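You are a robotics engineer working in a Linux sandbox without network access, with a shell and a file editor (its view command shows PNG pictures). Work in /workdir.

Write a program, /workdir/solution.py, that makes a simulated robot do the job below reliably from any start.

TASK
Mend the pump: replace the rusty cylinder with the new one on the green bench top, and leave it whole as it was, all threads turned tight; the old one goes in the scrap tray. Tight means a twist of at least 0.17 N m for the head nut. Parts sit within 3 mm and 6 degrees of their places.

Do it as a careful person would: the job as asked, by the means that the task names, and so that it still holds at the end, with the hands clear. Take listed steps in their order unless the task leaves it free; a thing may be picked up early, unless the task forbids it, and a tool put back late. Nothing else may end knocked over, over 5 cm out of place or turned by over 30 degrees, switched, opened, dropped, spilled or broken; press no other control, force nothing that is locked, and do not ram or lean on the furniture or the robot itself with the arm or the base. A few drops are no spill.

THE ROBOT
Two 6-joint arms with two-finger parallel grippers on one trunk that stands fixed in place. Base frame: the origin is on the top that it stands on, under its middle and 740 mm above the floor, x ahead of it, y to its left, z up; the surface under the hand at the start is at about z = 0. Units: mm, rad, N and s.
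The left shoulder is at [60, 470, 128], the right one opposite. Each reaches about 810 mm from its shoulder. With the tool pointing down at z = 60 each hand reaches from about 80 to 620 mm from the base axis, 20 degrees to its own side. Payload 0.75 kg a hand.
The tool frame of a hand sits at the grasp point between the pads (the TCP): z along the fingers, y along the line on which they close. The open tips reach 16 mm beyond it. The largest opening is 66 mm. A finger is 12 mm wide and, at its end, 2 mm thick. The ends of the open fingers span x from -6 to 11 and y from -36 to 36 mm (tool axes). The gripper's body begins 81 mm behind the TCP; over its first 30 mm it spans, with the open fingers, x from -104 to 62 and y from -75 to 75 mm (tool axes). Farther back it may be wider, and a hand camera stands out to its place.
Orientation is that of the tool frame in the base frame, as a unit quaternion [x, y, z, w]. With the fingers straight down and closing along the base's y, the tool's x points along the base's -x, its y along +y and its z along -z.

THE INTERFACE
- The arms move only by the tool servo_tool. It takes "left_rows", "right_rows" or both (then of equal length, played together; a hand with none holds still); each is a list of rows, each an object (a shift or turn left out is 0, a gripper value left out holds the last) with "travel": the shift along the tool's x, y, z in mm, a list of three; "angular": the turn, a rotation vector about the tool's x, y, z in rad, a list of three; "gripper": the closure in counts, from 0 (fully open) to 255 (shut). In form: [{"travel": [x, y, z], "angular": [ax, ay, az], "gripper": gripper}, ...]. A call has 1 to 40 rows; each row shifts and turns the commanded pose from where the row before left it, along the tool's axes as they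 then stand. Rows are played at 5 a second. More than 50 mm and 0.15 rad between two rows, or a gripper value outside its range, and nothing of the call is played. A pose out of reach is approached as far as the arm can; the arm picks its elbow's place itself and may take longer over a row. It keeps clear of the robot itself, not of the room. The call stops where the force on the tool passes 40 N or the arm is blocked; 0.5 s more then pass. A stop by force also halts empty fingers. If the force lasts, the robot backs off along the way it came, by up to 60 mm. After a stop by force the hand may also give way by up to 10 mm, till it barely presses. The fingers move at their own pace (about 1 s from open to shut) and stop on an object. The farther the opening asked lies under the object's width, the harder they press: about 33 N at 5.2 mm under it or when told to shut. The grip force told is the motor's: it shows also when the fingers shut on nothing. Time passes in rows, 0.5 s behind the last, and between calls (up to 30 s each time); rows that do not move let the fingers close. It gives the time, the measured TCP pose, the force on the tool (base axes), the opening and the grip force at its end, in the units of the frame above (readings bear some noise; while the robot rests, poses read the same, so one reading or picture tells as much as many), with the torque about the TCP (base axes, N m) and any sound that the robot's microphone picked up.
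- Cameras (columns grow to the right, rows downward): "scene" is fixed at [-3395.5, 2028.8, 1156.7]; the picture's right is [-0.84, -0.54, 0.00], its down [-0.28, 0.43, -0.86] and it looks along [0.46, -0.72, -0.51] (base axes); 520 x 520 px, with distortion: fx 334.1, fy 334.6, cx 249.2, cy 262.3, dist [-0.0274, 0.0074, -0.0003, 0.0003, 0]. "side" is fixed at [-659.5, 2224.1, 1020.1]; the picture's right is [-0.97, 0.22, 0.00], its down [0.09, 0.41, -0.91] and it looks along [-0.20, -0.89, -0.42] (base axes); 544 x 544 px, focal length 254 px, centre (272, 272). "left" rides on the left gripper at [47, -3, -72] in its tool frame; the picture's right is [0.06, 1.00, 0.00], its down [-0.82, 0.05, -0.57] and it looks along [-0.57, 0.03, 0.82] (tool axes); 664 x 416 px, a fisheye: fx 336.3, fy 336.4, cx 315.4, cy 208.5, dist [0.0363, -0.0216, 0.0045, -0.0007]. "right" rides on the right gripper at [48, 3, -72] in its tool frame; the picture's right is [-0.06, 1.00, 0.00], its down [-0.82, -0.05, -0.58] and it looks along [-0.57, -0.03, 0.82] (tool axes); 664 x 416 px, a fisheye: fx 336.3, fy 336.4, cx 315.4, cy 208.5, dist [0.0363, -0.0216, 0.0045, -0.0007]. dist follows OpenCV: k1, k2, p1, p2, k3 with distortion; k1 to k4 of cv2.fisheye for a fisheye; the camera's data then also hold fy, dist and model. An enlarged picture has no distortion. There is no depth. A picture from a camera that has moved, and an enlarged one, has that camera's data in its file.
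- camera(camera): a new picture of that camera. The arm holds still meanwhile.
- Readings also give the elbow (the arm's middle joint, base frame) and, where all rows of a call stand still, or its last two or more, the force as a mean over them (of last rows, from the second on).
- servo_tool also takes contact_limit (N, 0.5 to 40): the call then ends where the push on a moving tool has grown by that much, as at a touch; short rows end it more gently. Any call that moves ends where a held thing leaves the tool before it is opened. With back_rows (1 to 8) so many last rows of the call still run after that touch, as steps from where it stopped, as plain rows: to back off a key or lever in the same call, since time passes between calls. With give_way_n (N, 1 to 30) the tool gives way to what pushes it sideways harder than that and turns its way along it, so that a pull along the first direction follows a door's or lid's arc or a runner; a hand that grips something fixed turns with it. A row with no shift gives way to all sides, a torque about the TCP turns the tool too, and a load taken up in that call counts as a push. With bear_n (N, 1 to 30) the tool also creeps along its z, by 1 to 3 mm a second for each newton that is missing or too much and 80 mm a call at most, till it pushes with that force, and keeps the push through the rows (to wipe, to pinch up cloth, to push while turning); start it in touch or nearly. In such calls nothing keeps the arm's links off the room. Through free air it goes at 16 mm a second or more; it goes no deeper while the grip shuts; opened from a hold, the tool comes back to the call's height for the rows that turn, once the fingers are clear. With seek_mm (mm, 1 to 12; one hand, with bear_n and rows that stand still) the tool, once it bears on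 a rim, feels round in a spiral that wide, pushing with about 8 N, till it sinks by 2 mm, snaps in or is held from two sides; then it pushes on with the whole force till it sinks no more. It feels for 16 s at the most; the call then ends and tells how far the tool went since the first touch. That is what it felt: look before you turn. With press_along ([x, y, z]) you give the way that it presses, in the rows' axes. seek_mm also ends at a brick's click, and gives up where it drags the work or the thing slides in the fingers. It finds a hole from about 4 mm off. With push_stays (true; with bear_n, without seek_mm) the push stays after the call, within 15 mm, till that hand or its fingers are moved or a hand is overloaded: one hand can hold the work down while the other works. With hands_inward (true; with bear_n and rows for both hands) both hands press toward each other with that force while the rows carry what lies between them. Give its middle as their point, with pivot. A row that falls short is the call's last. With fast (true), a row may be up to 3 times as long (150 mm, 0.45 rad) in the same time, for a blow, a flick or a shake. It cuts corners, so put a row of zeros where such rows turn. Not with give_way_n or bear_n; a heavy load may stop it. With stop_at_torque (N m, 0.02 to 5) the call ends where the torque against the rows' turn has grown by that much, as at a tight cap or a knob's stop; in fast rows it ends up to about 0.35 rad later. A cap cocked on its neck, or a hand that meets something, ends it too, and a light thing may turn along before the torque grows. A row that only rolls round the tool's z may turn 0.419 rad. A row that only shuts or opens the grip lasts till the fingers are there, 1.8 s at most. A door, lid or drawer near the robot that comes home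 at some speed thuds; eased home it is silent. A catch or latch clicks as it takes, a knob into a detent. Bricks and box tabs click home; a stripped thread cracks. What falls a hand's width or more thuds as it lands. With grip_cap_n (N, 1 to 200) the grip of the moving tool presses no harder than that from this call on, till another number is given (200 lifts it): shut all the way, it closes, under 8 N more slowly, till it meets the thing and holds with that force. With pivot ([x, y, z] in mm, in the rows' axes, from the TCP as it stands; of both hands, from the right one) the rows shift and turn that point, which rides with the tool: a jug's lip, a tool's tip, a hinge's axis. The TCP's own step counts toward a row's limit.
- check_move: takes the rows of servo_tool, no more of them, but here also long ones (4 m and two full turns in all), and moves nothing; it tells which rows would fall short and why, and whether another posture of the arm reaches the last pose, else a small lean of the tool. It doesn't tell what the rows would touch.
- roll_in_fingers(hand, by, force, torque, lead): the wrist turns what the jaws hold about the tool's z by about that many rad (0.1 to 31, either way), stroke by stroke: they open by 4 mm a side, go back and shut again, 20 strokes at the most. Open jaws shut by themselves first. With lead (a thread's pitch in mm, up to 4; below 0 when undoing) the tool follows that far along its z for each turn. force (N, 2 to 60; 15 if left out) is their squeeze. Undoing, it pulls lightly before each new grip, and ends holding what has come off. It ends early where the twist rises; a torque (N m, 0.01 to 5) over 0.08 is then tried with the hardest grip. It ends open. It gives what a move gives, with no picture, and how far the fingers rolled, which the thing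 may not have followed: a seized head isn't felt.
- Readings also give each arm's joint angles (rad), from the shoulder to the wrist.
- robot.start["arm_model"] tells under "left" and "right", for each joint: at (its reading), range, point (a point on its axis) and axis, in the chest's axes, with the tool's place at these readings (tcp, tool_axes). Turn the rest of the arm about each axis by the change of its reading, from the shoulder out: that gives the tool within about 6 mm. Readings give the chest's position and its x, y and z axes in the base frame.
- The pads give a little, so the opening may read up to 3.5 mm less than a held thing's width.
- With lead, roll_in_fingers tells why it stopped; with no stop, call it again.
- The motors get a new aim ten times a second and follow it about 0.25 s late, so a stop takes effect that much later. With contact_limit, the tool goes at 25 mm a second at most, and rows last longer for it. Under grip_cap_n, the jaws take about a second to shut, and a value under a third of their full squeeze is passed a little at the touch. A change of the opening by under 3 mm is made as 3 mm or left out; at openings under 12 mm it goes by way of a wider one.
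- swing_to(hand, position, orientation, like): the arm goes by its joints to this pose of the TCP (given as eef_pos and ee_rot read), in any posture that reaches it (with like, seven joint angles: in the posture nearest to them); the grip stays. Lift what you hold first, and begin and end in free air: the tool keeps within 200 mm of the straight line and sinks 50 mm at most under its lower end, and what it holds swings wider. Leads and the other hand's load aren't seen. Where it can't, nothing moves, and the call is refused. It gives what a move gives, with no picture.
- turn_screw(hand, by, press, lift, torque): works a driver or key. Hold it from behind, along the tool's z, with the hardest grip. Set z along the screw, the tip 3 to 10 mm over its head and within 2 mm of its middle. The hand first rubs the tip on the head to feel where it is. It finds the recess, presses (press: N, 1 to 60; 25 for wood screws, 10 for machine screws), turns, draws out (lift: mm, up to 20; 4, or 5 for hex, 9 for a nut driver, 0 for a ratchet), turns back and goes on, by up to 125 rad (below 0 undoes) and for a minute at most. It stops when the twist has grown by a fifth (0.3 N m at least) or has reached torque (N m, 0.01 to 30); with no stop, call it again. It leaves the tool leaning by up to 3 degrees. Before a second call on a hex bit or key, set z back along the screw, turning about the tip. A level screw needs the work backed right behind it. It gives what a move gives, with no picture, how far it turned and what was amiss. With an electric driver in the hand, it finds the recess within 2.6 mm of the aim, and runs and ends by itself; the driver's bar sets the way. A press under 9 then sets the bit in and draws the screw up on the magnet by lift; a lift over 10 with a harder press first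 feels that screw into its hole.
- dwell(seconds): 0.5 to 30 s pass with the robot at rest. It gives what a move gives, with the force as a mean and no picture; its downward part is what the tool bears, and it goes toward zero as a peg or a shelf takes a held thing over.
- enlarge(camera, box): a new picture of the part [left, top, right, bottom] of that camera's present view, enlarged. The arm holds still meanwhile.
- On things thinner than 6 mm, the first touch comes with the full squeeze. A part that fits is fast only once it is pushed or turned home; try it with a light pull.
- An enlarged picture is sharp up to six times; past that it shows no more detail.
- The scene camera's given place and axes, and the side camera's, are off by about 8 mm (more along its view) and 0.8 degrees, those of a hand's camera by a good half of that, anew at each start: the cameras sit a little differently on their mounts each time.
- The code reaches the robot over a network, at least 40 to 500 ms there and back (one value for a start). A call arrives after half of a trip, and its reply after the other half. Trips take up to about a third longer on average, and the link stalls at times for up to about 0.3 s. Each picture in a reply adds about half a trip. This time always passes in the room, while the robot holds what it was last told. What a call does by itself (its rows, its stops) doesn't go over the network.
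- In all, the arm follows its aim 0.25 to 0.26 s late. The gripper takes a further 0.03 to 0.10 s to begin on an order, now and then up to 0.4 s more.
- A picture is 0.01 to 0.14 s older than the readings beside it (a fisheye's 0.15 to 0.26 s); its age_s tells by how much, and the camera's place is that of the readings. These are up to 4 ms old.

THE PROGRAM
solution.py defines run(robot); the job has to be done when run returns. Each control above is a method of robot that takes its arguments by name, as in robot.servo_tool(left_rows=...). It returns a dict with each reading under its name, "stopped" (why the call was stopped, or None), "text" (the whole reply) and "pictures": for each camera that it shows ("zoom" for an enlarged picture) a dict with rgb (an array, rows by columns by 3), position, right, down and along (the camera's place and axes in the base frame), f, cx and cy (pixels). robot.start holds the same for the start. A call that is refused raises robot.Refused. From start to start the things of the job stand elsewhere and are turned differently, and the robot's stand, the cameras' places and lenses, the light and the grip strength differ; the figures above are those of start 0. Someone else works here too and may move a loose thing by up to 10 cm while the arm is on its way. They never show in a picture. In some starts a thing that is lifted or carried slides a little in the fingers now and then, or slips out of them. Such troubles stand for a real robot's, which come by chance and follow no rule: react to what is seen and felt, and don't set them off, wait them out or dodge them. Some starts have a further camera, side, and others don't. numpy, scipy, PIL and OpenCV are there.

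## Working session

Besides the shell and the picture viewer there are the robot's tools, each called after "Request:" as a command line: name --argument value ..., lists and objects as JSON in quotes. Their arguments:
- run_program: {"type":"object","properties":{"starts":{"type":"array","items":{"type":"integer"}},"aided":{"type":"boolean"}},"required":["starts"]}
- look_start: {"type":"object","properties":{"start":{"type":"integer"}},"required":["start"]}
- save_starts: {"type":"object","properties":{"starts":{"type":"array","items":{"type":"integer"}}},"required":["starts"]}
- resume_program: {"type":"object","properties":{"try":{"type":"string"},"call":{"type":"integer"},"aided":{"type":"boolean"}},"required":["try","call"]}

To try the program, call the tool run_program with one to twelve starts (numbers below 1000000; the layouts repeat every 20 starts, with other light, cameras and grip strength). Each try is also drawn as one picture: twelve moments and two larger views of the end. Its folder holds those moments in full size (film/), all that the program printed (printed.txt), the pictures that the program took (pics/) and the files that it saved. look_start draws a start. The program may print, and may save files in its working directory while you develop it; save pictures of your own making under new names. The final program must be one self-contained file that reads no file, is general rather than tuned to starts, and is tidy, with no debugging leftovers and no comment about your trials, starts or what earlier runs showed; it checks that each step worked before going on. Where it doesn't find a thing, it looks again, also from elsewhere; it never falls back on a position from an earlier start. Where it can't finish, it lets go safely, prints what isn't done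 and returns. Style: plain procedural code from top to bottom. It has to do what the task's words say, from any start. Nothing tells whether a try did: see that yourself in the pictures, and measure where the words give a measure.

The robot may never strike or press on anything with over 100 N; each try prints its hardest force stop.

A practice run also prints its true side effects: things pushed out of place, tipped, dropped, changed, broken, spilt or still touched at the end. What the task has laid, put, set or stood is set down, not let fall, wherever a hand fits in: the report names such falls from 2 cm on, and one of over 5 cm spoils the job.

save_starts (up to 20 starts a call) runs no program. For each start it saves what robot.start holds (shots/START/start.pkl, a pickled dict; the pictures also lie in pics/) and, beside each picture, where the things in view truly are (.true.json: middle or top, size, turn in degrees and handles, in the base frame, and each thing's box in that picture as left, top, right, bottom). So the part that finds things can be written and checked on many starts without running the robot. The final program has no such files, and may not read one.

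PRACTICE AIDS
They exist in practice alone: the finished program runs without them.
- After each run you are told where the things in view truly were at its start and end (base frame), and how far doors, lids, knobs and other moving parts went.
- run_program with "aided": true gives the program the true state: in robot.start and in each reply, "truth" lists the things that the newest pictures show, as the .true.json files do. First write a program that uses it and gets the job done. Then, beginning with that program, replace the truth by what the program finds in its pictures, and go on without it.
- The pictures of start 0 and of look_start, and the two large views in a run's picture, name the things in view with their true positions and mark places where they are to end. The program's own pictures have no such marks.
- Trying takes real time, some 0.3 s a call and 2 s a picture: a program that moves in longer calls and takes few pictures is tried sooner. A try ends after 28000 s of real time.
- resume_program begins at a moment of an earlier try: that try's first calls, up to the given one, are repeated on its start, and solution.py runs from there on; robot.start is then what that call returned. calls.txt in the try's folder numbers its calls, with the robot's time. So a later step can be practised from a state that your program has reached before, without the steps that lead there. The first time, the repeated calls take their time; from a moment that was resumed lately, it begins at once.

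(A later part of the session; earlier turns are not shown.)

View /workdir/v/x.png

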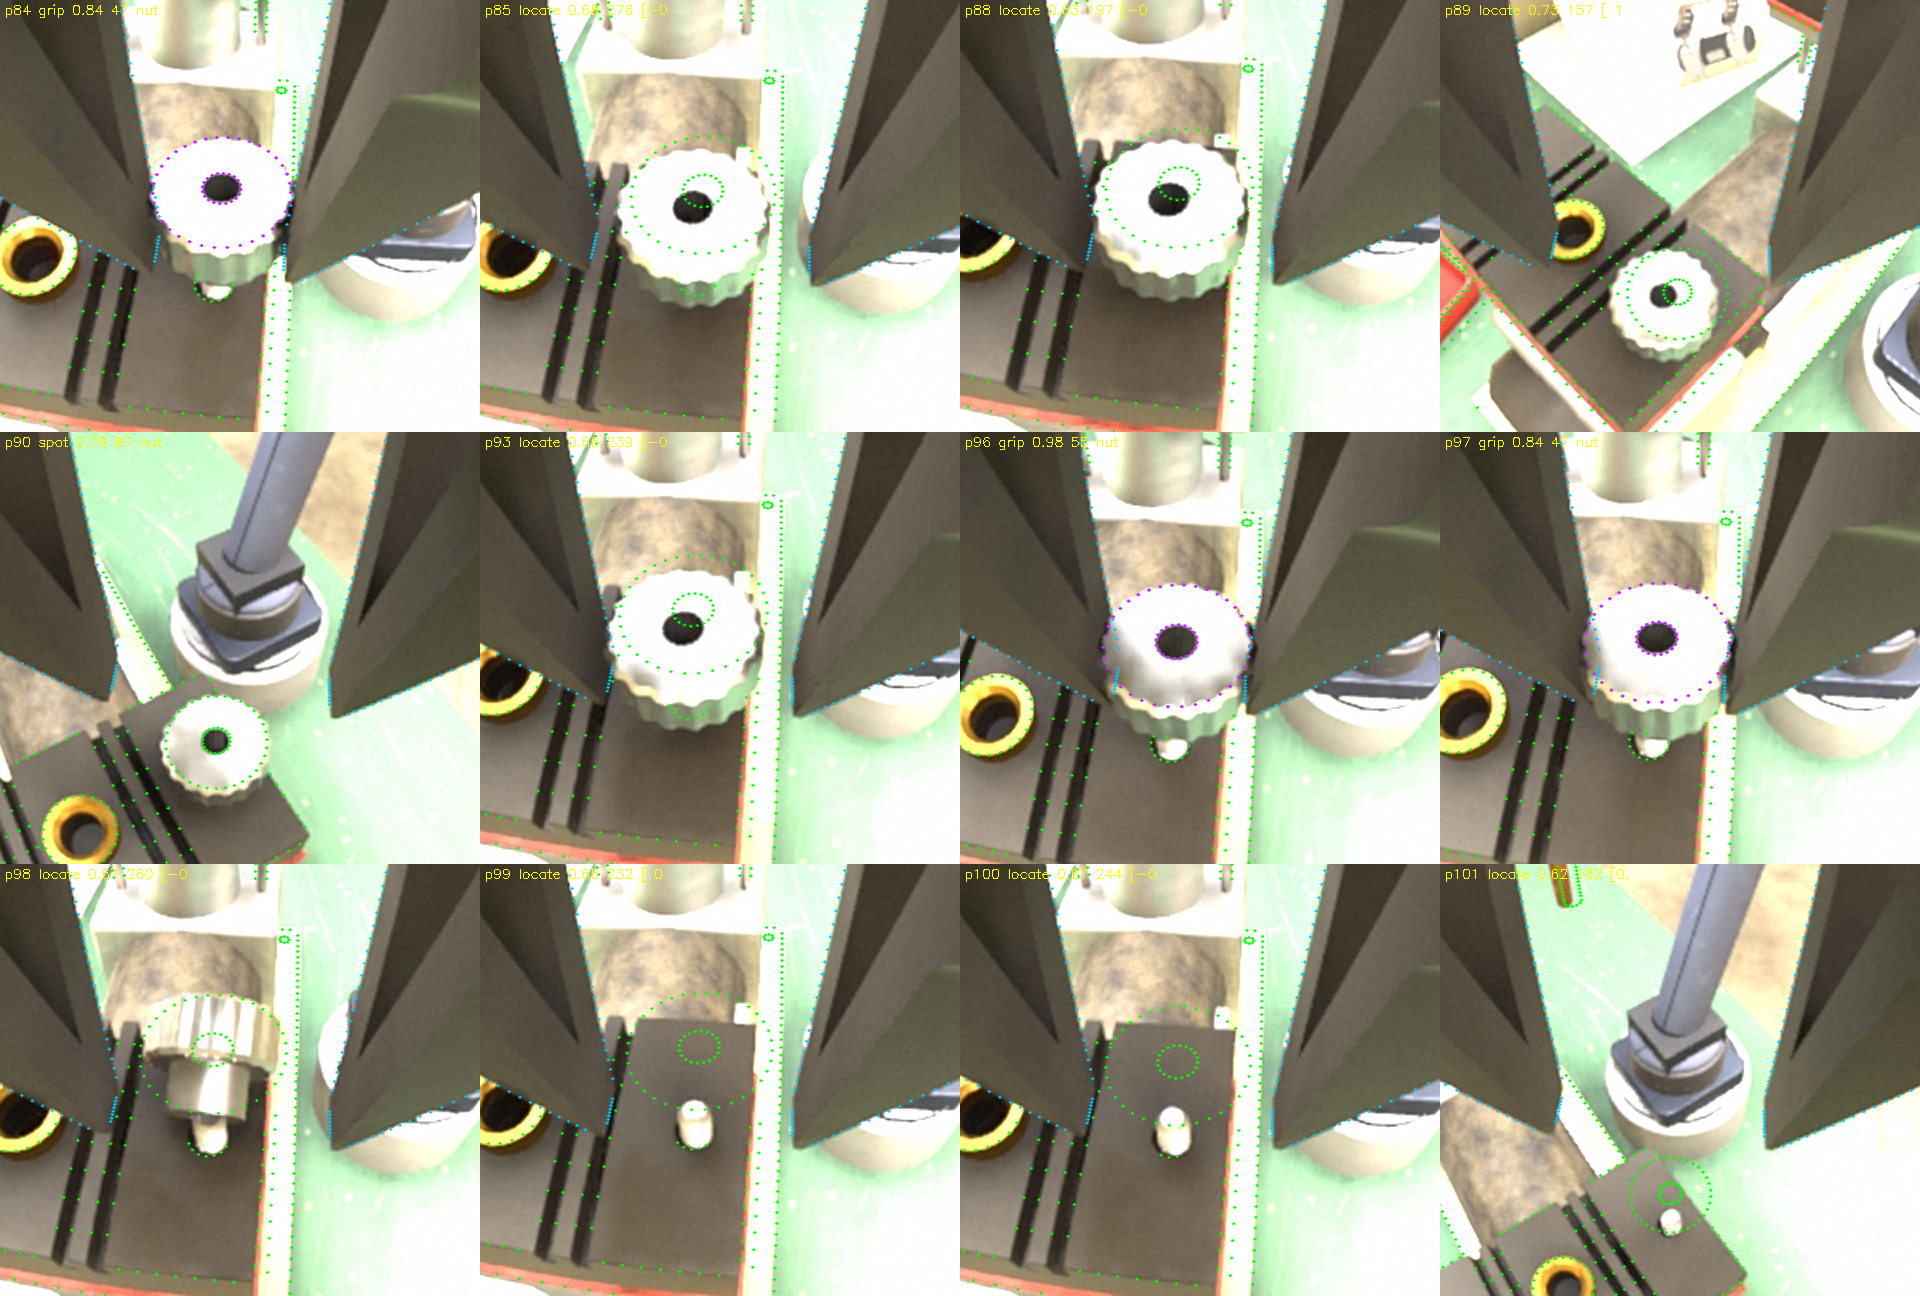

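View /workdir/v/y.png

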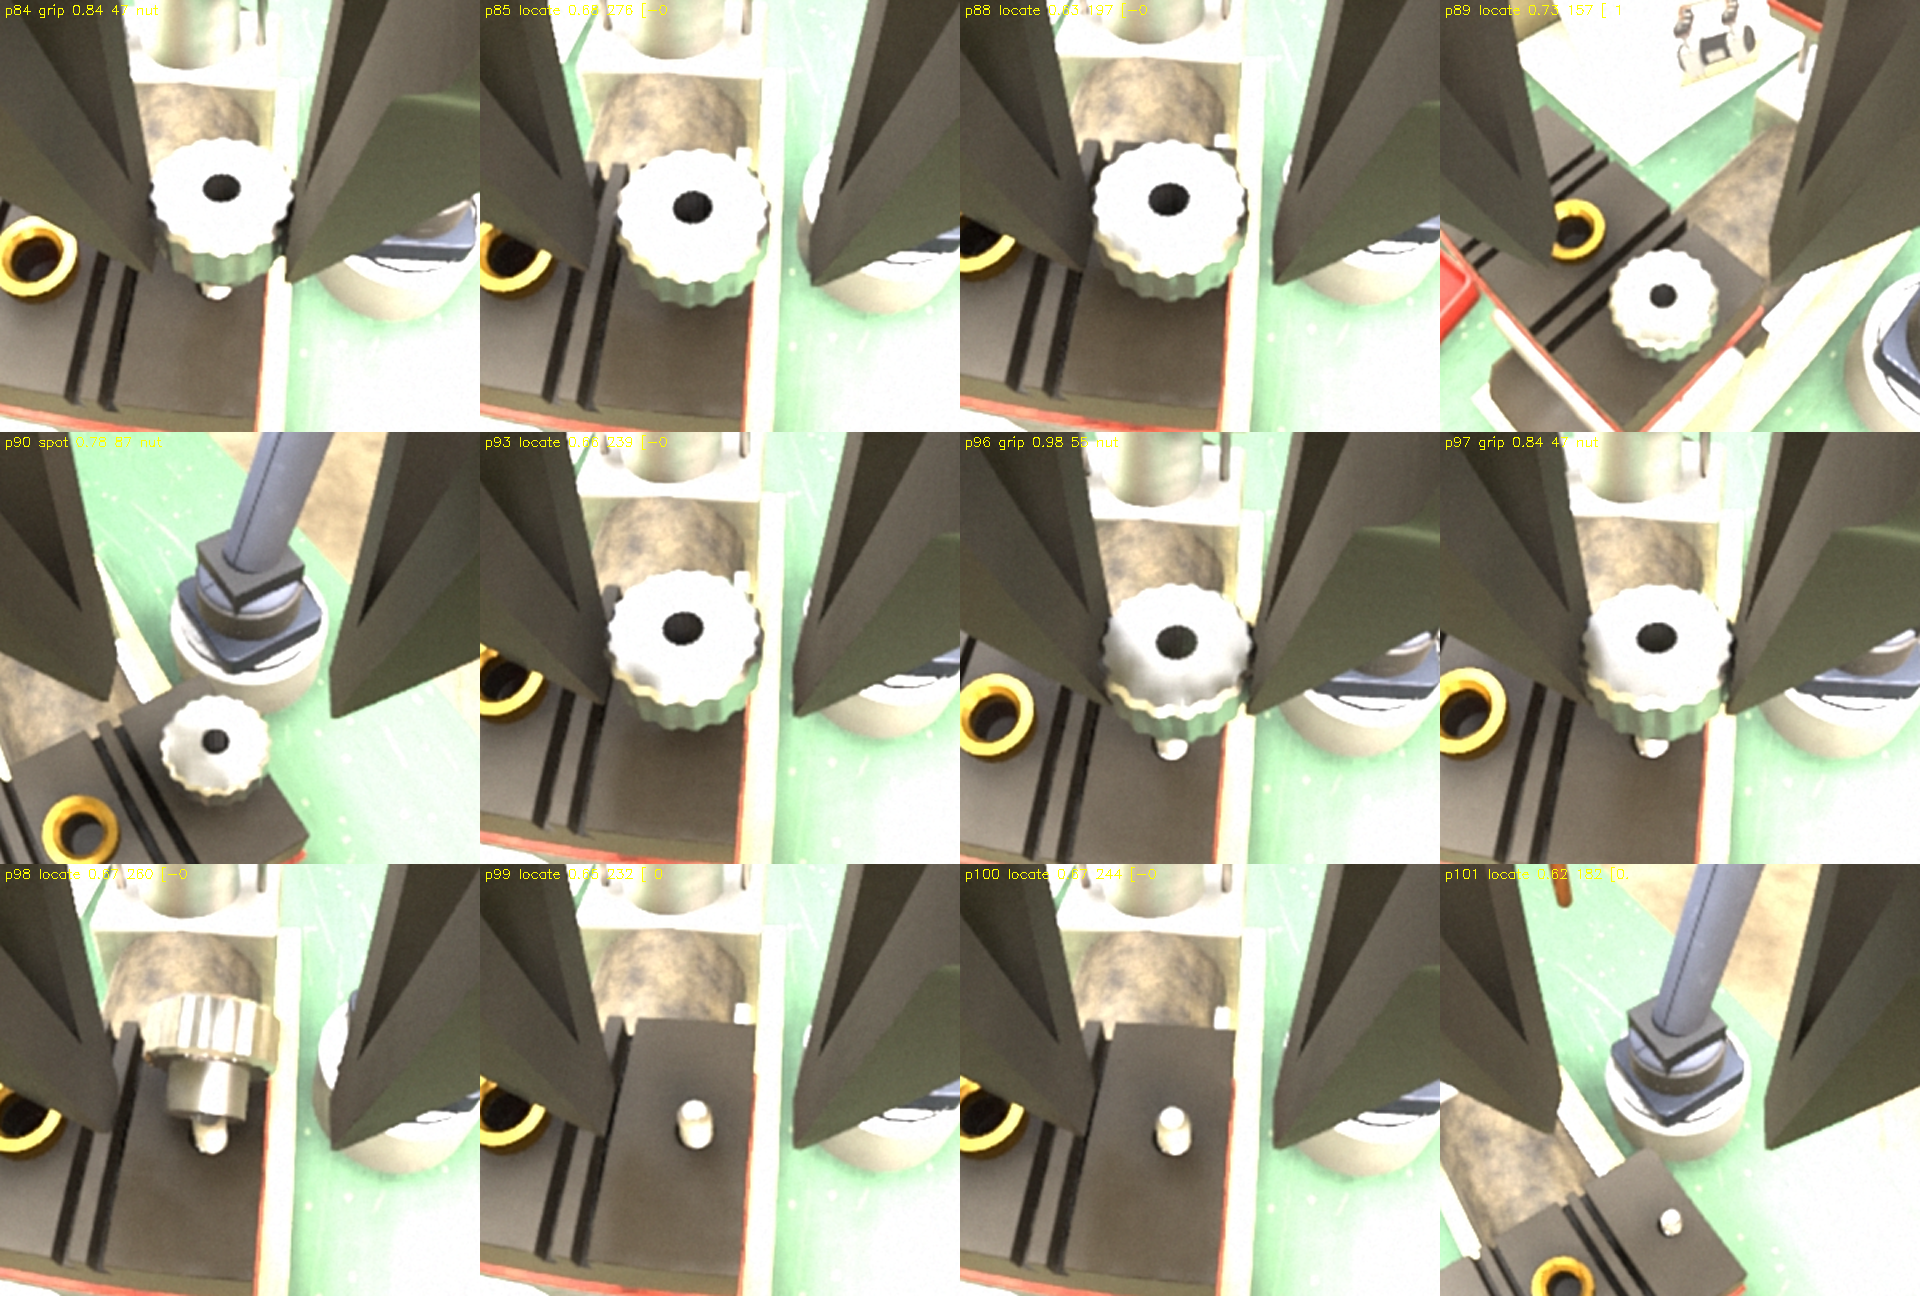

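```bash
cd /workdir; awk '/CHECKPOINT fit_cylinder/{f=1} /CHECKPOINT build_head/{f=0} f' runs/070_start414/dev.txt | cut -c1-200; cat src/b_shapes.py | sed -n 60,125p; sed -n 160,252p src/b_shapes.py
```

```text
[233 p58] CHECKPOINT fit_cylinder
[237 p59]    locate left 0.69 24 [0. 0. 0.] [0. 0. 0.]
[237 p59]    spot left 0.62 73 plate [ 0.3 -0.2  0.5] [-0.  -0.   0.1] at [-170.3  233.9    1.6]
[237 p59]    spot left 0.76 55 valve [-0.3 -0.1 -1. ] [-0.  0. -0.] at [-170.6  233.8    0.6]
[239 p60]    locate left 0.57 21 [0. 0. 0.] [0. 0. 0.]
[239 p60]    spot left 0.64 75 plate [ 0.4  0.3 -1.1] [-0.  -0.3 -0. ] at [-169.9  234.2    0.4]
[239 p60]    spot left 0.65 47 valve [ 0.1  0.  -1.2] [ 0.  0. -0.] at [-169.8  234.2   -0.7]
[244 p60] close in plate [ 0.5  0.8 -1.1] [ 0.2 -0.1 -0.3]
[245 p60] grab plate 55.4
[248 p61]    grip left 0.68 76 plate [-0.2  0.1  0.4] [ 0.  -0.4  0.2] at [-169.8  235.    29.1] 0.6
[251 p62]    grip left 0.71 81 plate [ 0.1 -0.   0.1] [-0.   0.3 -0.1] at [  0.2  94.  210.2] 0.6
[253 p63]    locate left 0.50 30 [0. 0. 0.] [0. 0. 0.]
[253 p63]    grip left 0.74 84 plate [ 0.2 -0.  -0.3] [-0.  -0.2  0. ] at [ -0.3  94.  197.6] 0.2
[255 p63]   above [0.  0.2 0.3] [0.  0.1 0.4]
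[256 p63]    press [-0.   0.1 -0.7] [-0.1  0.  -0.1] F [1.2, -3.8, 1.4] slack [ 1  2 -1 -1  2  3] open 55.4
[257 p64]    locate left 0.50 19 [0. 0. 0.] [0. 0. 0.]
[257 p64]    grip left 0.77 87 plate [0. 0. 0.] [0. 0. 0.] at [ -0.   95.1 188.3] 0.2
[258 p64]    press [-0.2  0.7  2.1] [-0.3  0.  -0. ] F [0.8, -3.4, 2.3] slack [ 1  7  3 -1 -4  2] open 55.4
[259 p64]    press [-0.9  0.7  4.3] [-1.  -0.2  0. ] F [-0.8, -1.0, 0.0] slack [-2 16 -1 -1  2 -2] open 55.4
[262 p65]    grip left 0.70 80 plate [-0.5  0.  -0.1] [-0.2 -5.2  0.1] at [ -0.3  95.8 214.5] 5.2
[264 p66]    grip left 0.70 79 plate [ 0.  -0.   0.1] [0.2 0.2 0. ] at [ -1.5  93.3 197. ] 0.2
[266 p66]   above [ 0.  -0.3  0.1] [-0.1  0.  -0.2]
[267 p66]    press [ 0.3 -1.1  0.3] [-0.5 -0.1  0.1] F [1.1, -2.8, -0.4] slack [ 0  2  2 -1  4 -1] open 55.4
[268 p67]    grip left 0.68 77 plate [-0.  0.  0.] [-0.  -0.1 -0. ] at [  0.4  93.7 189.3] 0.5
[269 p67]    press [ 0.4 -1.5  1.2] [-0.5 -0.1  0.1] F [-0.7, -2.5, -0.8] slack [ 0  2  5 -1  3 -1] open 55.4
[270 p67]    press [ 0.3 -1.3  0.2] [-0.4 -0.1  0.1] F [0.3, -4.9, -2.4] slack [ 0  1  3 -1  4  0] open 55.4
[271 p67]    press [ 0.1 -1.2 -0.4] [-0.4 -0.  -0.1] F [-0.2, 0.2, -0.1] slack [ 0  2  6 -2 -2  2] open 55.4
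[275 p68]    locate left 0.52 78 [0. 0. 0.] [0. 0. 0.]
[275 p68]    spot left 0.68 69 plate [-0.3 -1.7  1.4] [-0.   0.1 -0. ] at [ -0.3  93.3 151.4]
[275 p68]    spot left 0.62 45 valve [ 0.5  0.1 -1.4] [-0. -0.  0.] at [  0.1  93.3 149.9]
[278 p69]    locate left 0.00 0 [0. 0. 0.] [0. 0. 0.]
[278 p69]    spot left 0.94 166 gasket [0.6 0.1 0.1] [ 0. -0.  0.] at [130.  340.8  -1. ]
[280 p70]    locate left 0.00 0 [0. 0. 0.] [0. 0. 0.]
[280 p70]    spot left 0.95 168 gasket [ 0.1 -0.7 -0. ] [-0.2 -0.1 -0. ] at [130.1 340.   -1. ]
[285 p70] close in gasket [-0.6  0.7  0.7] [-0.1 -0.2  0. ]
[286 p70] grab gasket 57.8
[289 p71]    locate left 0.00 0 [0. 0. 0.] [0. 0. 0.]
[289 p71]    grip left 0.87 155 gasket [ 0.5  0.  -0.3] [-0.   0.  -0.3] at [129.5 340.3  30.3] 0.3
[292 p72]    grip left 0.89 157 gasket [-0. -0. -0.] [ 0.1 -0.   0. ] at [ -0.2  94.4 216.8] 0.3
[294 p73]    locate left 0.58 32 [0. 0. 0.] [0. 0. 0.]
[294 p73]    grip left 0.93 164 gasket [ 0. -0.  0.] [ 0.  0. -0.] at [ -0.4  93.8 197.4] 0.2
[297 p73]   above [ 0.2 -0.3 -0.4] [0.  0.2 0.1]
[298 p73]    press [ 1.1 -0.2  0.1] [-0.1  0.1  0. ] F [-0.9, 3.0, -4.1] slack [ 4  0  4 -2 -2  4] open 57.8
[299 p74]    locate left 0.44 14 [0. 0. 0.] [0. 0. 0.]
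[299 p74]    grip left 0.91 161 gasket [ 0. -0.  0.] [0. 0. 0.] at [  1.1  94.7 189.1] 0.1
[300 p74]    press [ 0.3 -0.8 -0.7] [-0.1  0.2 -0. ] F [0.0, 2.3, -4.9] slack [ 2 -2  4 -3 -1  3] open 57.8
[301 p74]    press [ 0.5 -0.9  1.1] [-0.2  0.1  0.4] F [-0.1, 1.0, -1.0] slack [ 2  0  7 -2 -3 -4] open 57.8
[302 p74]    press [ 0.6 -1.9 -0.1] [-0.2  0.1  0.1] F [-0.9, 3.2, 1.3] slack [ 2 -2 13 -3 -7  1] open 57.8
[306 p75]    spot left 0.89 148 gasket [ 2.1  1.2 -1. ] [-0.2  0.1 -0.8] at [  2.1  96.2 157. ]

def pump_body():
    edges = oblong(65.1, 170.1, 8, 6) + [ring(x, y, 8.5, 3.5, 8) for x in (-55, 55) for y in (-158, 158)]
    motor = post(0, 52, 45, (-160, 160))[:, [0, 2, 1]]
    solids = [block((-65, 65), (-170, 170), (0, 8)), motor, block((-50, -40), (-40, 40), (30, 72))]
    rods = []
    for y in (-HEAD_Y, HEAD_Y):
        edges += [ring(0, y, PISTON_TOP, 19.5, 28), ring(0, y, 128.2, 22, 28), ring(0, y, 133.3, 3.55, 12)]
        solids += [block((-48, 48), (y - 34, y + 34), (8, CYLINDER_Z)), post(0, y, 20, (116, 132))]
        for x in (-STUD_X, STUD_X):
            edges.append(ring(x, y, STUD_TOP + 0.2, 2, 16))
            solids.append(post(x, y, 2.9, (CYLINDER_Z, STUD_TOP - 0.5)))
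            rods.append(((x, y, CYLINDER_Z + 3), (x, y, STUD_TOP), 2.95, 18))
    return thing("body", np.eye(4), edges, solids, rods)


def cylinder_shape(pose):
    edges = [ring(0, 0, 50, 27.55, 48), ring(0, 0, 50, 23.95, 24), ring(0, 0, 48.5, 22.45, 48)]
    sides = [edge * (1, 1, -1, 1, 1, 1) + (0, 0, 50, 0, 0, 0) for edge in edges]
    profile = ((-0.2, 24.2), (-0.2, 27.5), (1.6, 22.6), (48.4, 22.6), (50.2, 24.2), (50.2, 27.5))
    wall = np.stack([ring(0, 0, z, radius, 12)[:, :3] for z, radius in profile], 1)
    solids = [np.vstack(pair) for pair in zip(wall, np.roll(wall, 1, 0))]
    return thing("cylinder", pose, edges, solids, sides=sides, barrels=[barrel(0, 50, 27.55, 12)],
                 width=54.6, pinch=30, middle=25, twins=ROUND, reversible=True)


def plate_shape(pose):
    sides = [*oblong(50, 27.95, 0, 4), *holes(0), *uprights(50, 27.95, 0, 8, 2),
             ring(0, 0, 8, 9.6, 36), ring(0, 0, 0, 5, 12)]
    return thing("plate", pose, oblong(50, 27.95, 8, 4) + holes(8), [block((-50, 50), (-28, 28), (0, 8))], sides=sides,
                 width=55.5, thickness=7, pinch=3, middle=4, twins=TWOFOLD)


def valve_shape(pose):
    """The origin is that of the plate in whose pocket the valve sits."""
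    edges = [ring(0, 0, 18.2, 3.95, 24)]
    sides = [ring(0, 0, 18, 7, 16), ring(0, 0, 16, 9, 24), ring(0, 0, 4.4, 8.6, 24)]
    solids = [np.vstack([post(0, 0, 8.8, (4, 16)), post(0, 0, 7, [18])])]
    return thing("valve", pose, edges, solids, sides=sides, barrels=[barrel(5, 16, 9, 5)],
                 width=17.5, thickness=13, pinch=9.5, middle=11, twins=ROUND, warm=True)


def gasket_shape(pose):
    edges = [*oblong(51.15, 29.2, 0, 6), *oblong(27, 21, 4, 4), *holes(4)]
    sides = [*oblong(51.15, 29.2, 4, 6), *oblong(27, 21, 0, 6), *holes(0)]
    solids = [block(xs, ys, (-0.5, 4)) for side in (-1, 1) for xs, ys in (
        ((-51.2, 51.2), (side * 21, side * 29.2)), ((side * 27, side * 51.2), (-29.2, 29.2)))]
    return thing("gasket", pose, edges, solids, sides=sides, warm=True, reversible=True,
                 width=57.9, thickness=3, ends=(39.1, 23.8), pinch=0, middle=2, twins=TWOFOLD)


def cover_shape(pose):
    """The origin is that of the gasket on which the cover sits."""
    edges = [ring(0, 0, 31.2, 9.6, 24)]
    for side in (-1, 1):
        edges += [line((side * 50, -28, 26), (side * 50, 28, 26), 16), ring(side * STUD_X, 0, 26, 4, 16)]
        for a, b in ((-50, -22.6), (-12.6, 12.6), (22.6, 50)):
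            edges.append(line((a, side * 27.95, 26), (b, side * 27.95, 26), 7))
        for x in (12.55, 15.65, 19.55, 22.65):
            edges.append(line((side * x, -28, 26), (side * x, 28, 26), 8))
    sides = [*oblong(50, 27.95, 4, 4), *oblong(24, 19.5, 4, 5), *holes(4), *uprights(50, 27.95, 4, 26, 5)]
    solids = [block((-50, 50), (-28, 28), (4, 26)), post(0, 0, 9.5, (15, 31))]
    return thing("cover", pose, edges, solids, sides=sides,
                 width=55.5, thickness=21.5, pinch=12, middle=15, twins=TWOFOLD)


        flip = np.array([1, side, 1])
        out = np.array([0, opening / 2, 0])
        for a, b, count in (((7, -0.1, TIP), (0.5, -0.1, TIP), 8), ((-1.17, -0.1, TIP), (-23.1, 6.07, -45), 30),
                            ((8.65, 2, TIP), (16, 17.53, -20), 16)):
            edges.append(line((a + out) * flip, (b + out) * flip, count))
        blade = [(9.7, -0.8, 17), (-2.2, -0.8, 17), (9.7, 3, 17), (-2.2, 3, 17),
                 (22.5, 5.4, -45), (-24.5, 5.4, -45), (22.5, 30, -45), (-24.5, 30, -45)]
        solids.append((blade + out) * flip)
        solids.append(block((-25, 33), (side * (opening / 2 + 4.5), side * (opening / 2 + 45)), (-80, -42)))
    return thing("fingers", pose, edges, solids)


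def stack(base, rider):
    """Make one shape of a part and the one that rides on it; a grip on the lower one lifts both."""
    base["bare"], base["rider"], rider["state"] = {key: base[key] for key in FORM}, rider, "riding"
    for key in FORM:
        base[key] = base[key] + rider[key] if isinstance(base[key], list) else np.vstack([base[key], rider[key]])


def lose(shape):
    """Note that a thing is no longer where it was thought to be, nor its rider sure to be on it."""
    shape["state"] = "lost"
    if "bare" in shape:
        shape.update(shape.pop("bare"))
        shape["rider"].update(state="lost", pose=shape["pose"])


def come_to_rest(shape, within):
    """Note whether a thing stands upright or has fallen over, and take the plainest of its like poses."""
    pose, down, is_round = shape["pose"], pose_of((0, 0, -shape["middle"])), len(shape["twins"]) == len(ROUND)
    if "reversible" in shape and pose[2, 2] < 0:
        pose = pose @ inv(down) @ pose_of(turn=(np.pi, 0, 0)) @ down
    shape["tumbled"] = tilt_of(pose) > within
    if not shape["tumbled"]:
        pose = upright(middle_of(shape, pose), 0 if is_round else np.arctan2(pose[1, 0], pose[0, 0])) @ down
        pose = shifted(pose, z=-lowest(shape, pose) * (abs(lowest(shape, pose)) < 3.5))
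    elif is_round:
        pose = pose @ upright((0, 0, 0), np.arctan2(pose[2, 1], pose[2, 0]))
    shape["pose"] = pose


def whole_pump():
    scene = {"body": pump_body(), "pipe": pipe_shape(upright((0, 0, PIPE_Z), np.pi / 2))}
    for side in (-1, 1):
        for shape, x, z in ((cylinder_shape, 0, CYLINDER_Z), (plate_shape, 0, PLATE_Z), (valve_shape, 0, PLATE_Z),
                            (gasket_shape, 0, GASKET_Z), (cover_shape, 0, GASKET_Z)):
            part = shape(upright((x, side * HEAD_Y, z)))
            scene[part["kind"], side] = part
        for end in (-1, 1):
            scene["nut", side, end] = {**nut_shape(upright((end * STUD_X, side * HEAD_Y, NUT_Z))), "screwed": True}
    for shape in scene.values():
        shape["state"] = "fixed"
    for side in (-1, 1):
        stack(scene["plate", side], scene["valve", side])
        stack(scene["gasket", side], scene["cover", side])
    return scene


def rusty_side(scene):
    return 1 if "warm" in scene["cylinder", 1] else -1


def present(scene, *but):
    """The things whose places are known."""
    return [shape for shape in scene.values()
            if shape["state"] in ("fixed", "loose") and not any(shape is other for other in but)]


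def lowest(shape, pose=None):
    return carry(shape["pose"] if pose is None else pose, shape["corners"])[..., 2].min(-1)


def gap_to(shape, points):
    """About how far points lie outside a thing."""
    local = carry(inv(shape["pose"]), points)
    gaps = np.maximum(shape["corners"].min(0) - local, local - shape["corners"].max(0)).max(-1)
    near = gaps < 40
    gaps[near] = np.min([(local[near] @ planes[:, :3].T + planes[:, 3]).max(-1) for planes in shape["solids"]], 0)
    return gaps


def middle_of(shape, pose=None):
    return carry(shape["pose"] if pose is None else pose, np.array([0, 0, shape["middle"]]))


def seated(shape):
    """Whether a part sits in its place on the pump; a cover that sits low has no gasket under it."""
    miss = shape["pose"][:3, 3] - shape["seat"][:3, 3]
    turned = abs(np.sin(yaw_of(shape["pose"]) - yaw_of(shape["seat"]))) > 0.07 and len(shape["twins"]) < len(ROUND)
    sunk = miss[2] < -1.8 and shape["kind"] in ("gasket", "cover")
    return shape["state"] != "lost" and norm(miss) < 3 and tilt_of(shape["pose"]) < 0.06 and not (turned or sunk)
```

```bash
cd /workdir; cat src/y_dev.py | sed -n 1,80p; cat > /tmp/stat_cover.py <<'EOF'
import glob,re,numpy as np
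for f in sorted(glob.glob('/workdir/runs/0[4-9]*/dev.txt')):
    L=open(f).read().split('\n')
    try: i=[k for k,l in enumerate(L) if 'CHECKPOINT build_head' in l][0]
    except IndexError: continue
    g=[l for l in L[:i] if ' spot ' in l and ('gasket' in l or 'cover' in l)]
    if not g: continue
    num=lambda s:[float(x) for x in re.findall(r'-?\d+\.?\d*',s)]
    a=re.findall(r'\[([^\]]*)\]',g[-1])
    gp=num(a[-1]);gy=num(a[2])[2]
    ns=[]
    for l in L[i:]:
        if ' spot ' in l and ' nut ' in l:
            p=num(re.findall(r'\[([^\]]*)\]',l)[-1])
            if 180<p[2]<188: ns.append((round(p[0]-39*np.sign(p[0]),1),round(p[1]-95*np.sign(p[1]),1)))
    print(f.split('/')[-2],'cover',(gp[0],round(gp[1]-95*np.sign(gp[1]),1),round(gp[2]-158,1),gy),'nuts',[tuple(map(float,n)) for n in ns])
EOF
python3 /tmp/stat_cover.py | sed 's/np.float64//g'
```

```text
# ---------------------------------------------------------------- dev harness
import pickle, time, copy, traceback
np.set_printoptions(suppress=True, precision=2, linewidth=200)
LOG = []
LAST = [None]
DEV = {"calls": 0, "pics": 0, "clock": 0, "fuse": None, "out": []}


def mm(step):
    return f"{np.round(step[:3], 1)} {np.degrees(step[3:]).round(1)}"


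def say(*a):
    DEV["out"].append(f"[{DEV['calls']} p{DEV['pics']}] " + " ".join(str(x) for x in a))


def light(v):
    return {k: x for k, x in v.items() if k not in ("rider", "bare")}


def trace(kind, arm, picture, text, extra=()):
    if kind != "locate" or float(text.split()[0]) < 0.7 or DEV.get("loud"):
        say("  ", kind, arm["name"], text)
    LOG.append({"kind": kind, "hand": arm["name"], "pic": picture.get("id"), "call": DEV["calls"], "text": text,
                "eye": picture["eye"].copy(), "mount": arm["mount"], "opening": arm["opening"], "joints": arm["joints"],
                "cam": {k: v for k, v in picture.items() if k in ("f", "fy", "cx", "cy", "dist", "model")},
                "scene": {k: light(v) for k, v in arm["scene"].items() if v["state"] in ("fixed", "loose")},
                "held": [light(v) for v in picture["hand"]],
                "extra": [light(v) for v in extra], "truth": picture.get("truth")})


class Spy:
    def __init__(self, robot):
        self.robot, self.start, self.Refused = robot, robot.start, robot.Refused

    def __getattr__(self, name):
        def call(**k):
            dropped = None
            for arm in DEV.get("arms", []):
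                key = arm["name"] + "_rows"
                if name == "servo_tool" and key in k and arm["load"] and DEV["fuse"] is not None:
                    for i, row in enumerate(k[key]):
                        DEV["fuse"] -= norm(row.get("travel", [0, 0, 0]))
                        if DEV["fuse"] < 0:
                            k[key] = k[key][:i] + [{**row, "gripper": counts(arm["opening"] + 12)}] + k[key][i + 1:i + 3]
                            DEV["fuse"], dropped = None, key
                            break
            r = getattr(self.robot, name)(**k)
            DEV["calls"] += 1
            if dropped:
                r["stopped"] = "DEV DROP: the held thing left the tool"
            for c in r["pictures"].values():
                DEV["pics"] += 1
                c["id"] = DEV["pics"]
                c["truth"] = r.get("truth")
                LAST[0] = c
            DEV["clock"] = r.get("clock", DEV["clock"])
            odd = [l for l in r["text"].split("\n") if not l.startswith(("clock", "left_", "right_", "chest", "stops so far", "left joints", "right joints", "truth", "every row", "head pan"))]
            if name not in ("camera", "enlarge") and (odd or r["stopped"]):
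                say("  !", name, r["stopped"] or "", [o for o in odd if o != r["stopped"]])
            LOG.append({"kind": "call", "name": name, "call": DEV["calls"], "args": k,
                        "reply": {a: b for a, b in r.items() if a not in ("pictures", "text", "truth")}})
            return r
        return call


def dump(path, state):
    with open(path, "wb") as f:
        p = pickle.Pickler(f)
        p.persistent_id = lambda o: "ROBOT" if isinstance(o, Spy) else None
        p.dump((state, DEV.get("origin")))


def checkpoint(name, state):
    dump(f"ck_{name}.pkl", state)
    say("CHECKPOINT", name)


def restore(path, robot):
    with open(path, "rb") as f:
040_start112 cover (-0.7, (0.7), -0.2, 0.2) nuts [(-0.2, 0.2), (0.1, 0.1), (0.1, 0.6), (0.0, 0.7), (-0.1, -0.2)]
040_start113 cover (0.8, (-0.3), 0.1, -0.1) nuts [(0.4, 0.1), (0.2, 0.2), (0.0, 0.5), (0.2, 0.5), (0.0, -0.4)]
040_start114 cover (0.7, (0.0), -0.5, 0.1) nuts [(1.0, 0.4), (0.5, 0.4), (0.5, 1.3), (0.4, 2.4), (0.1, -0.2)]
040_start115 cover (0.3, (0.6), -0.4, -0.0) nuts [(0.4, 0.4), (0.1, 0.2), (0.2, 0.5), (0.0, 0.6), (0.0, -0.3)]
041_start116 cover (0.9, (0.4), -0.3, -0.1) nuts [(1.9, 1.5), (0.6, 0.1), (0.4, 0.8), (0.4, 1.0), (0.4, 0.3)]
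041_start117 cover (0.1, (-0.7), -0.3, -0.0) nuts [(0.5, 0.2), (0.4, 0.2), (0.2, 0.7), (0.1, 0.7), (0.0, -0.1)]
041_start118 cover (0.3, (-0.6), -0.1, 0.0) nuts [(0.9, 0.3), (0.3, 0.1), (0.3, 0.8), (0.3, 0.6), (-0.1, 0.0)]
041_start119 cover (0.9, (-0.6), -0.2, 0.2) nuts [(0.2, 0.2), (0.3, 0.2), (0.1, 0.6), (0.1, 0.8), (0.1, -0.1)]
043_start120 cover (0.9, (0.7), -0.3, -0.0) nuts [(0.5, 0.1), (0.1, 0.2), (0.1, 0.5), (0.1, 0.5), (0.0, -0.3)]
043_start121 cover (0.5, (-0.2), -0.3, 0.1) nuts [(0.2, 0.8), (0.3, 0.4), (0.2, 1.4), (-0.2, 1.1), (-0.1, -0.1)]
043_start122 cover (-0.7, (0.4), 0.0, -0.3) nuts [(-0.2, 0.5), (0.0, 0.1), (0.2, 0.8), (-0.2, 0.2)]
043_start123 cover (0.1, (-0.3), -0.2, 0.1) nuts [(0.9, 1.0), (0.2, 0.3), (0.3, 0.7), (0.2, 0.7), (0.1, 0.0)]
044_start124 cover (-0.4, (0.2), 0.0, -0.1) nuts [(0.1, 0.3), (0.0, 0.2), (-0.1, 0.5), (-0.2, 0.3), (-0.1, -0.2)]
044_start125 cover (0.1, (-0.5), -0.1, 0.2) nuts [(0.8, 0.4), (0.4, 0.4), (0.3, 0.9), (0.2, 0.2), (0.0, -0.3)]
044_start126 cover (0.2, (-0.2), -0.4, 0.2) nuts [(0.3, 0.6), (0.2, 0.3), (0.2, 1.0), (-0.1, 1.2), (0.0, -0.2)]
044_start127 cover (0.6, (0.1), -0.3, 0.1) nuts [(1.0, 0.4), (0.1, 0.5), (0.5, 1.1), (0.3, 0.2), (0.2, -0.3)]
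048_start128 cover (0.8, (-0.7), -0.2, -0.1) nuts [(0.4, 0.2), (0.2, 0.1), (0.2, 0.3), (0.1, 0.0), (0.1, 0.2)]
048_start129 cover (0.1, (-0.6), -0.3, -0.0) nuts [(1.0, 0.3), (1.5, 0.6), (0.1, 0.3), (0.0, 0.2), (0.1, 0.0)]
048_start130 cover (0.7, (0.6), -0.5, 0.1) nuts [(1.2, 0.5), (0.3, 0.2), (0.5, 0.6), (0.3, 0.4), (0.1, 0.3)]
048_start131 cover (0.8, (0.8), -0.3, -0.1) nuts [(0.3, 0.4), (0.2, 0.4), (0.2, 0.7), (-0.1, 0.8), (0.0, 0.4)]
048_start132 cover (0.0, (-0.7), -0.2, 0.1) nuts [(1.0, 0.2), (0.4, 0.1), (0.3, 0.8), (0.3, 0.5), (0.3, 0.0)]
048_start133 cover (0.7, (0.4), -0.4, -0.2) nuts [(0.4, 0.2), (0.7, 0.0), (0.2, 0.5), (0.1, 0.5), (0.1, 0.2)]
049_start134 cover (0.4, (0.5), 0.0, 0.2) nuts [(0.7, 0.1), (0.1, 0.1), (0.3, 0.3), (0.1, 0.1), (0.1, 0.0)]
049_start135 cover (0.6, (0.5), -0.3, 0.2) nuts [(0.6, 0.3), (0.2, 0.2), (0.3, 0.5), (0.1, 0.2), (0.2, 0.2)]
049_start136 cover (0.7, (0.4), -0.3, -0.1) nuts [(0.9, 0.0), (0.2, -0.2), (0.5, 0.0), (0.2, 0.1), (0.2, -0.1)]
049_start137 cover (0.4, (-0.7), -0.3, 0.1) nuts [(0.7, -0.1), (0.3, -0.1), (0.4, 0.1), (0.3, 0.3), (0.2, -0.1)]
049_start138 cover (-0.0, (0.7), -0.1, 0.0) nuts [(0.6, 0.0), (0.1, 0.2), (0.1, 0.0), (0.2, -0.2), (0.0, 0.2)]
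049_start139 cover (0.7, (-0.8), 0.0, -0.0) nuts [(0.8, -0.1), (0.2, -0.1), (0.3, 0.3), (0.1, 0.6), (0.1, 0.1)]
054_start121 cover (0.4, (-0.5), -0.2, -0.0) nuts [(1.3, 0.0), (0.4, 0.3), (0.5, 0.7), (0.3, 0.6), (0.3, 0.2)]
054_start201 cover (0.3, (0.1), -0.2, -0.3) nuts [(0.9, 0.1), (0.3, 0.2), (0.3, 0.3), (0.3, 0.4), (0.1, 0.2)]
054_start213 cover (-0.7, (0.4), -0.2, -0.2) nuts [(0.1, 0.1), (0.0, 0.0), (0.1, 0.8), (0.1, 0.6), (0.0, 0.0)]
054_start214 cover (-0.1, (-0.6), -0.2, -0.2) nuts [(0.6, 0.0), (0.2, 0.0), (0.2, 0.5), (0.2, 0.3), (0.1, -0.1)]
070_start400 cover (0.9, (-0.7), -0.2, -0.0) nuts [(0.5, -0.1), (0.3, 0.2), (0.2, 0.4), (0.1, 0.7), (0.2, 0.0)]
070_start407 cover (0.3, (-0.7), -0.2, -0.2) nuts [(0.5, 0.1), (0.2, 0.1), (0.1, 0.3), (0.0, 0.5), (0.0, 0.1)]
070_start408 cover (-0.2, (-0.5), -0.1, -0.1) nuts [(0.7, -0.1), (0.2, 0.2), (0.1, 0.5), (0.1, 0.8), (0.1, 0.0)]
070_start409 cover (0.3, (0.5), -0.2, 0.1) nuts [(1.2, 0.3), (0.4, 0.4), (0.3, 0.6), (0.2, 0.5), (0.3, 0.2)]
070_start410 cover (0.9, (0.3), 0.1, -0.1) nuts [(1.5, 0.4), (0.4, 0.0), (0.5, 0.6), (0.3, 0.6), (0.4, 0.3)]
070_start411 cover (0.4, (-0.8), -0.4, 0.0) nuts [(0.5, 0.0), (0.4, 0.0), (0.3, 0.4), (0.2, 0.5), (0.2, 0.0)]
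070_start412 cover (-0.7, (0.7), 0.0, -0.1) nuts [(0.1, 0.0), (0.1, -0.1), (0.1, 0.3), (-0.1, 0.6), (-0.1, 0.0)]
070_start414 cover (2.1, (1.2), -1.0, -0.8) nuts [(2.2, 2.7)]
```

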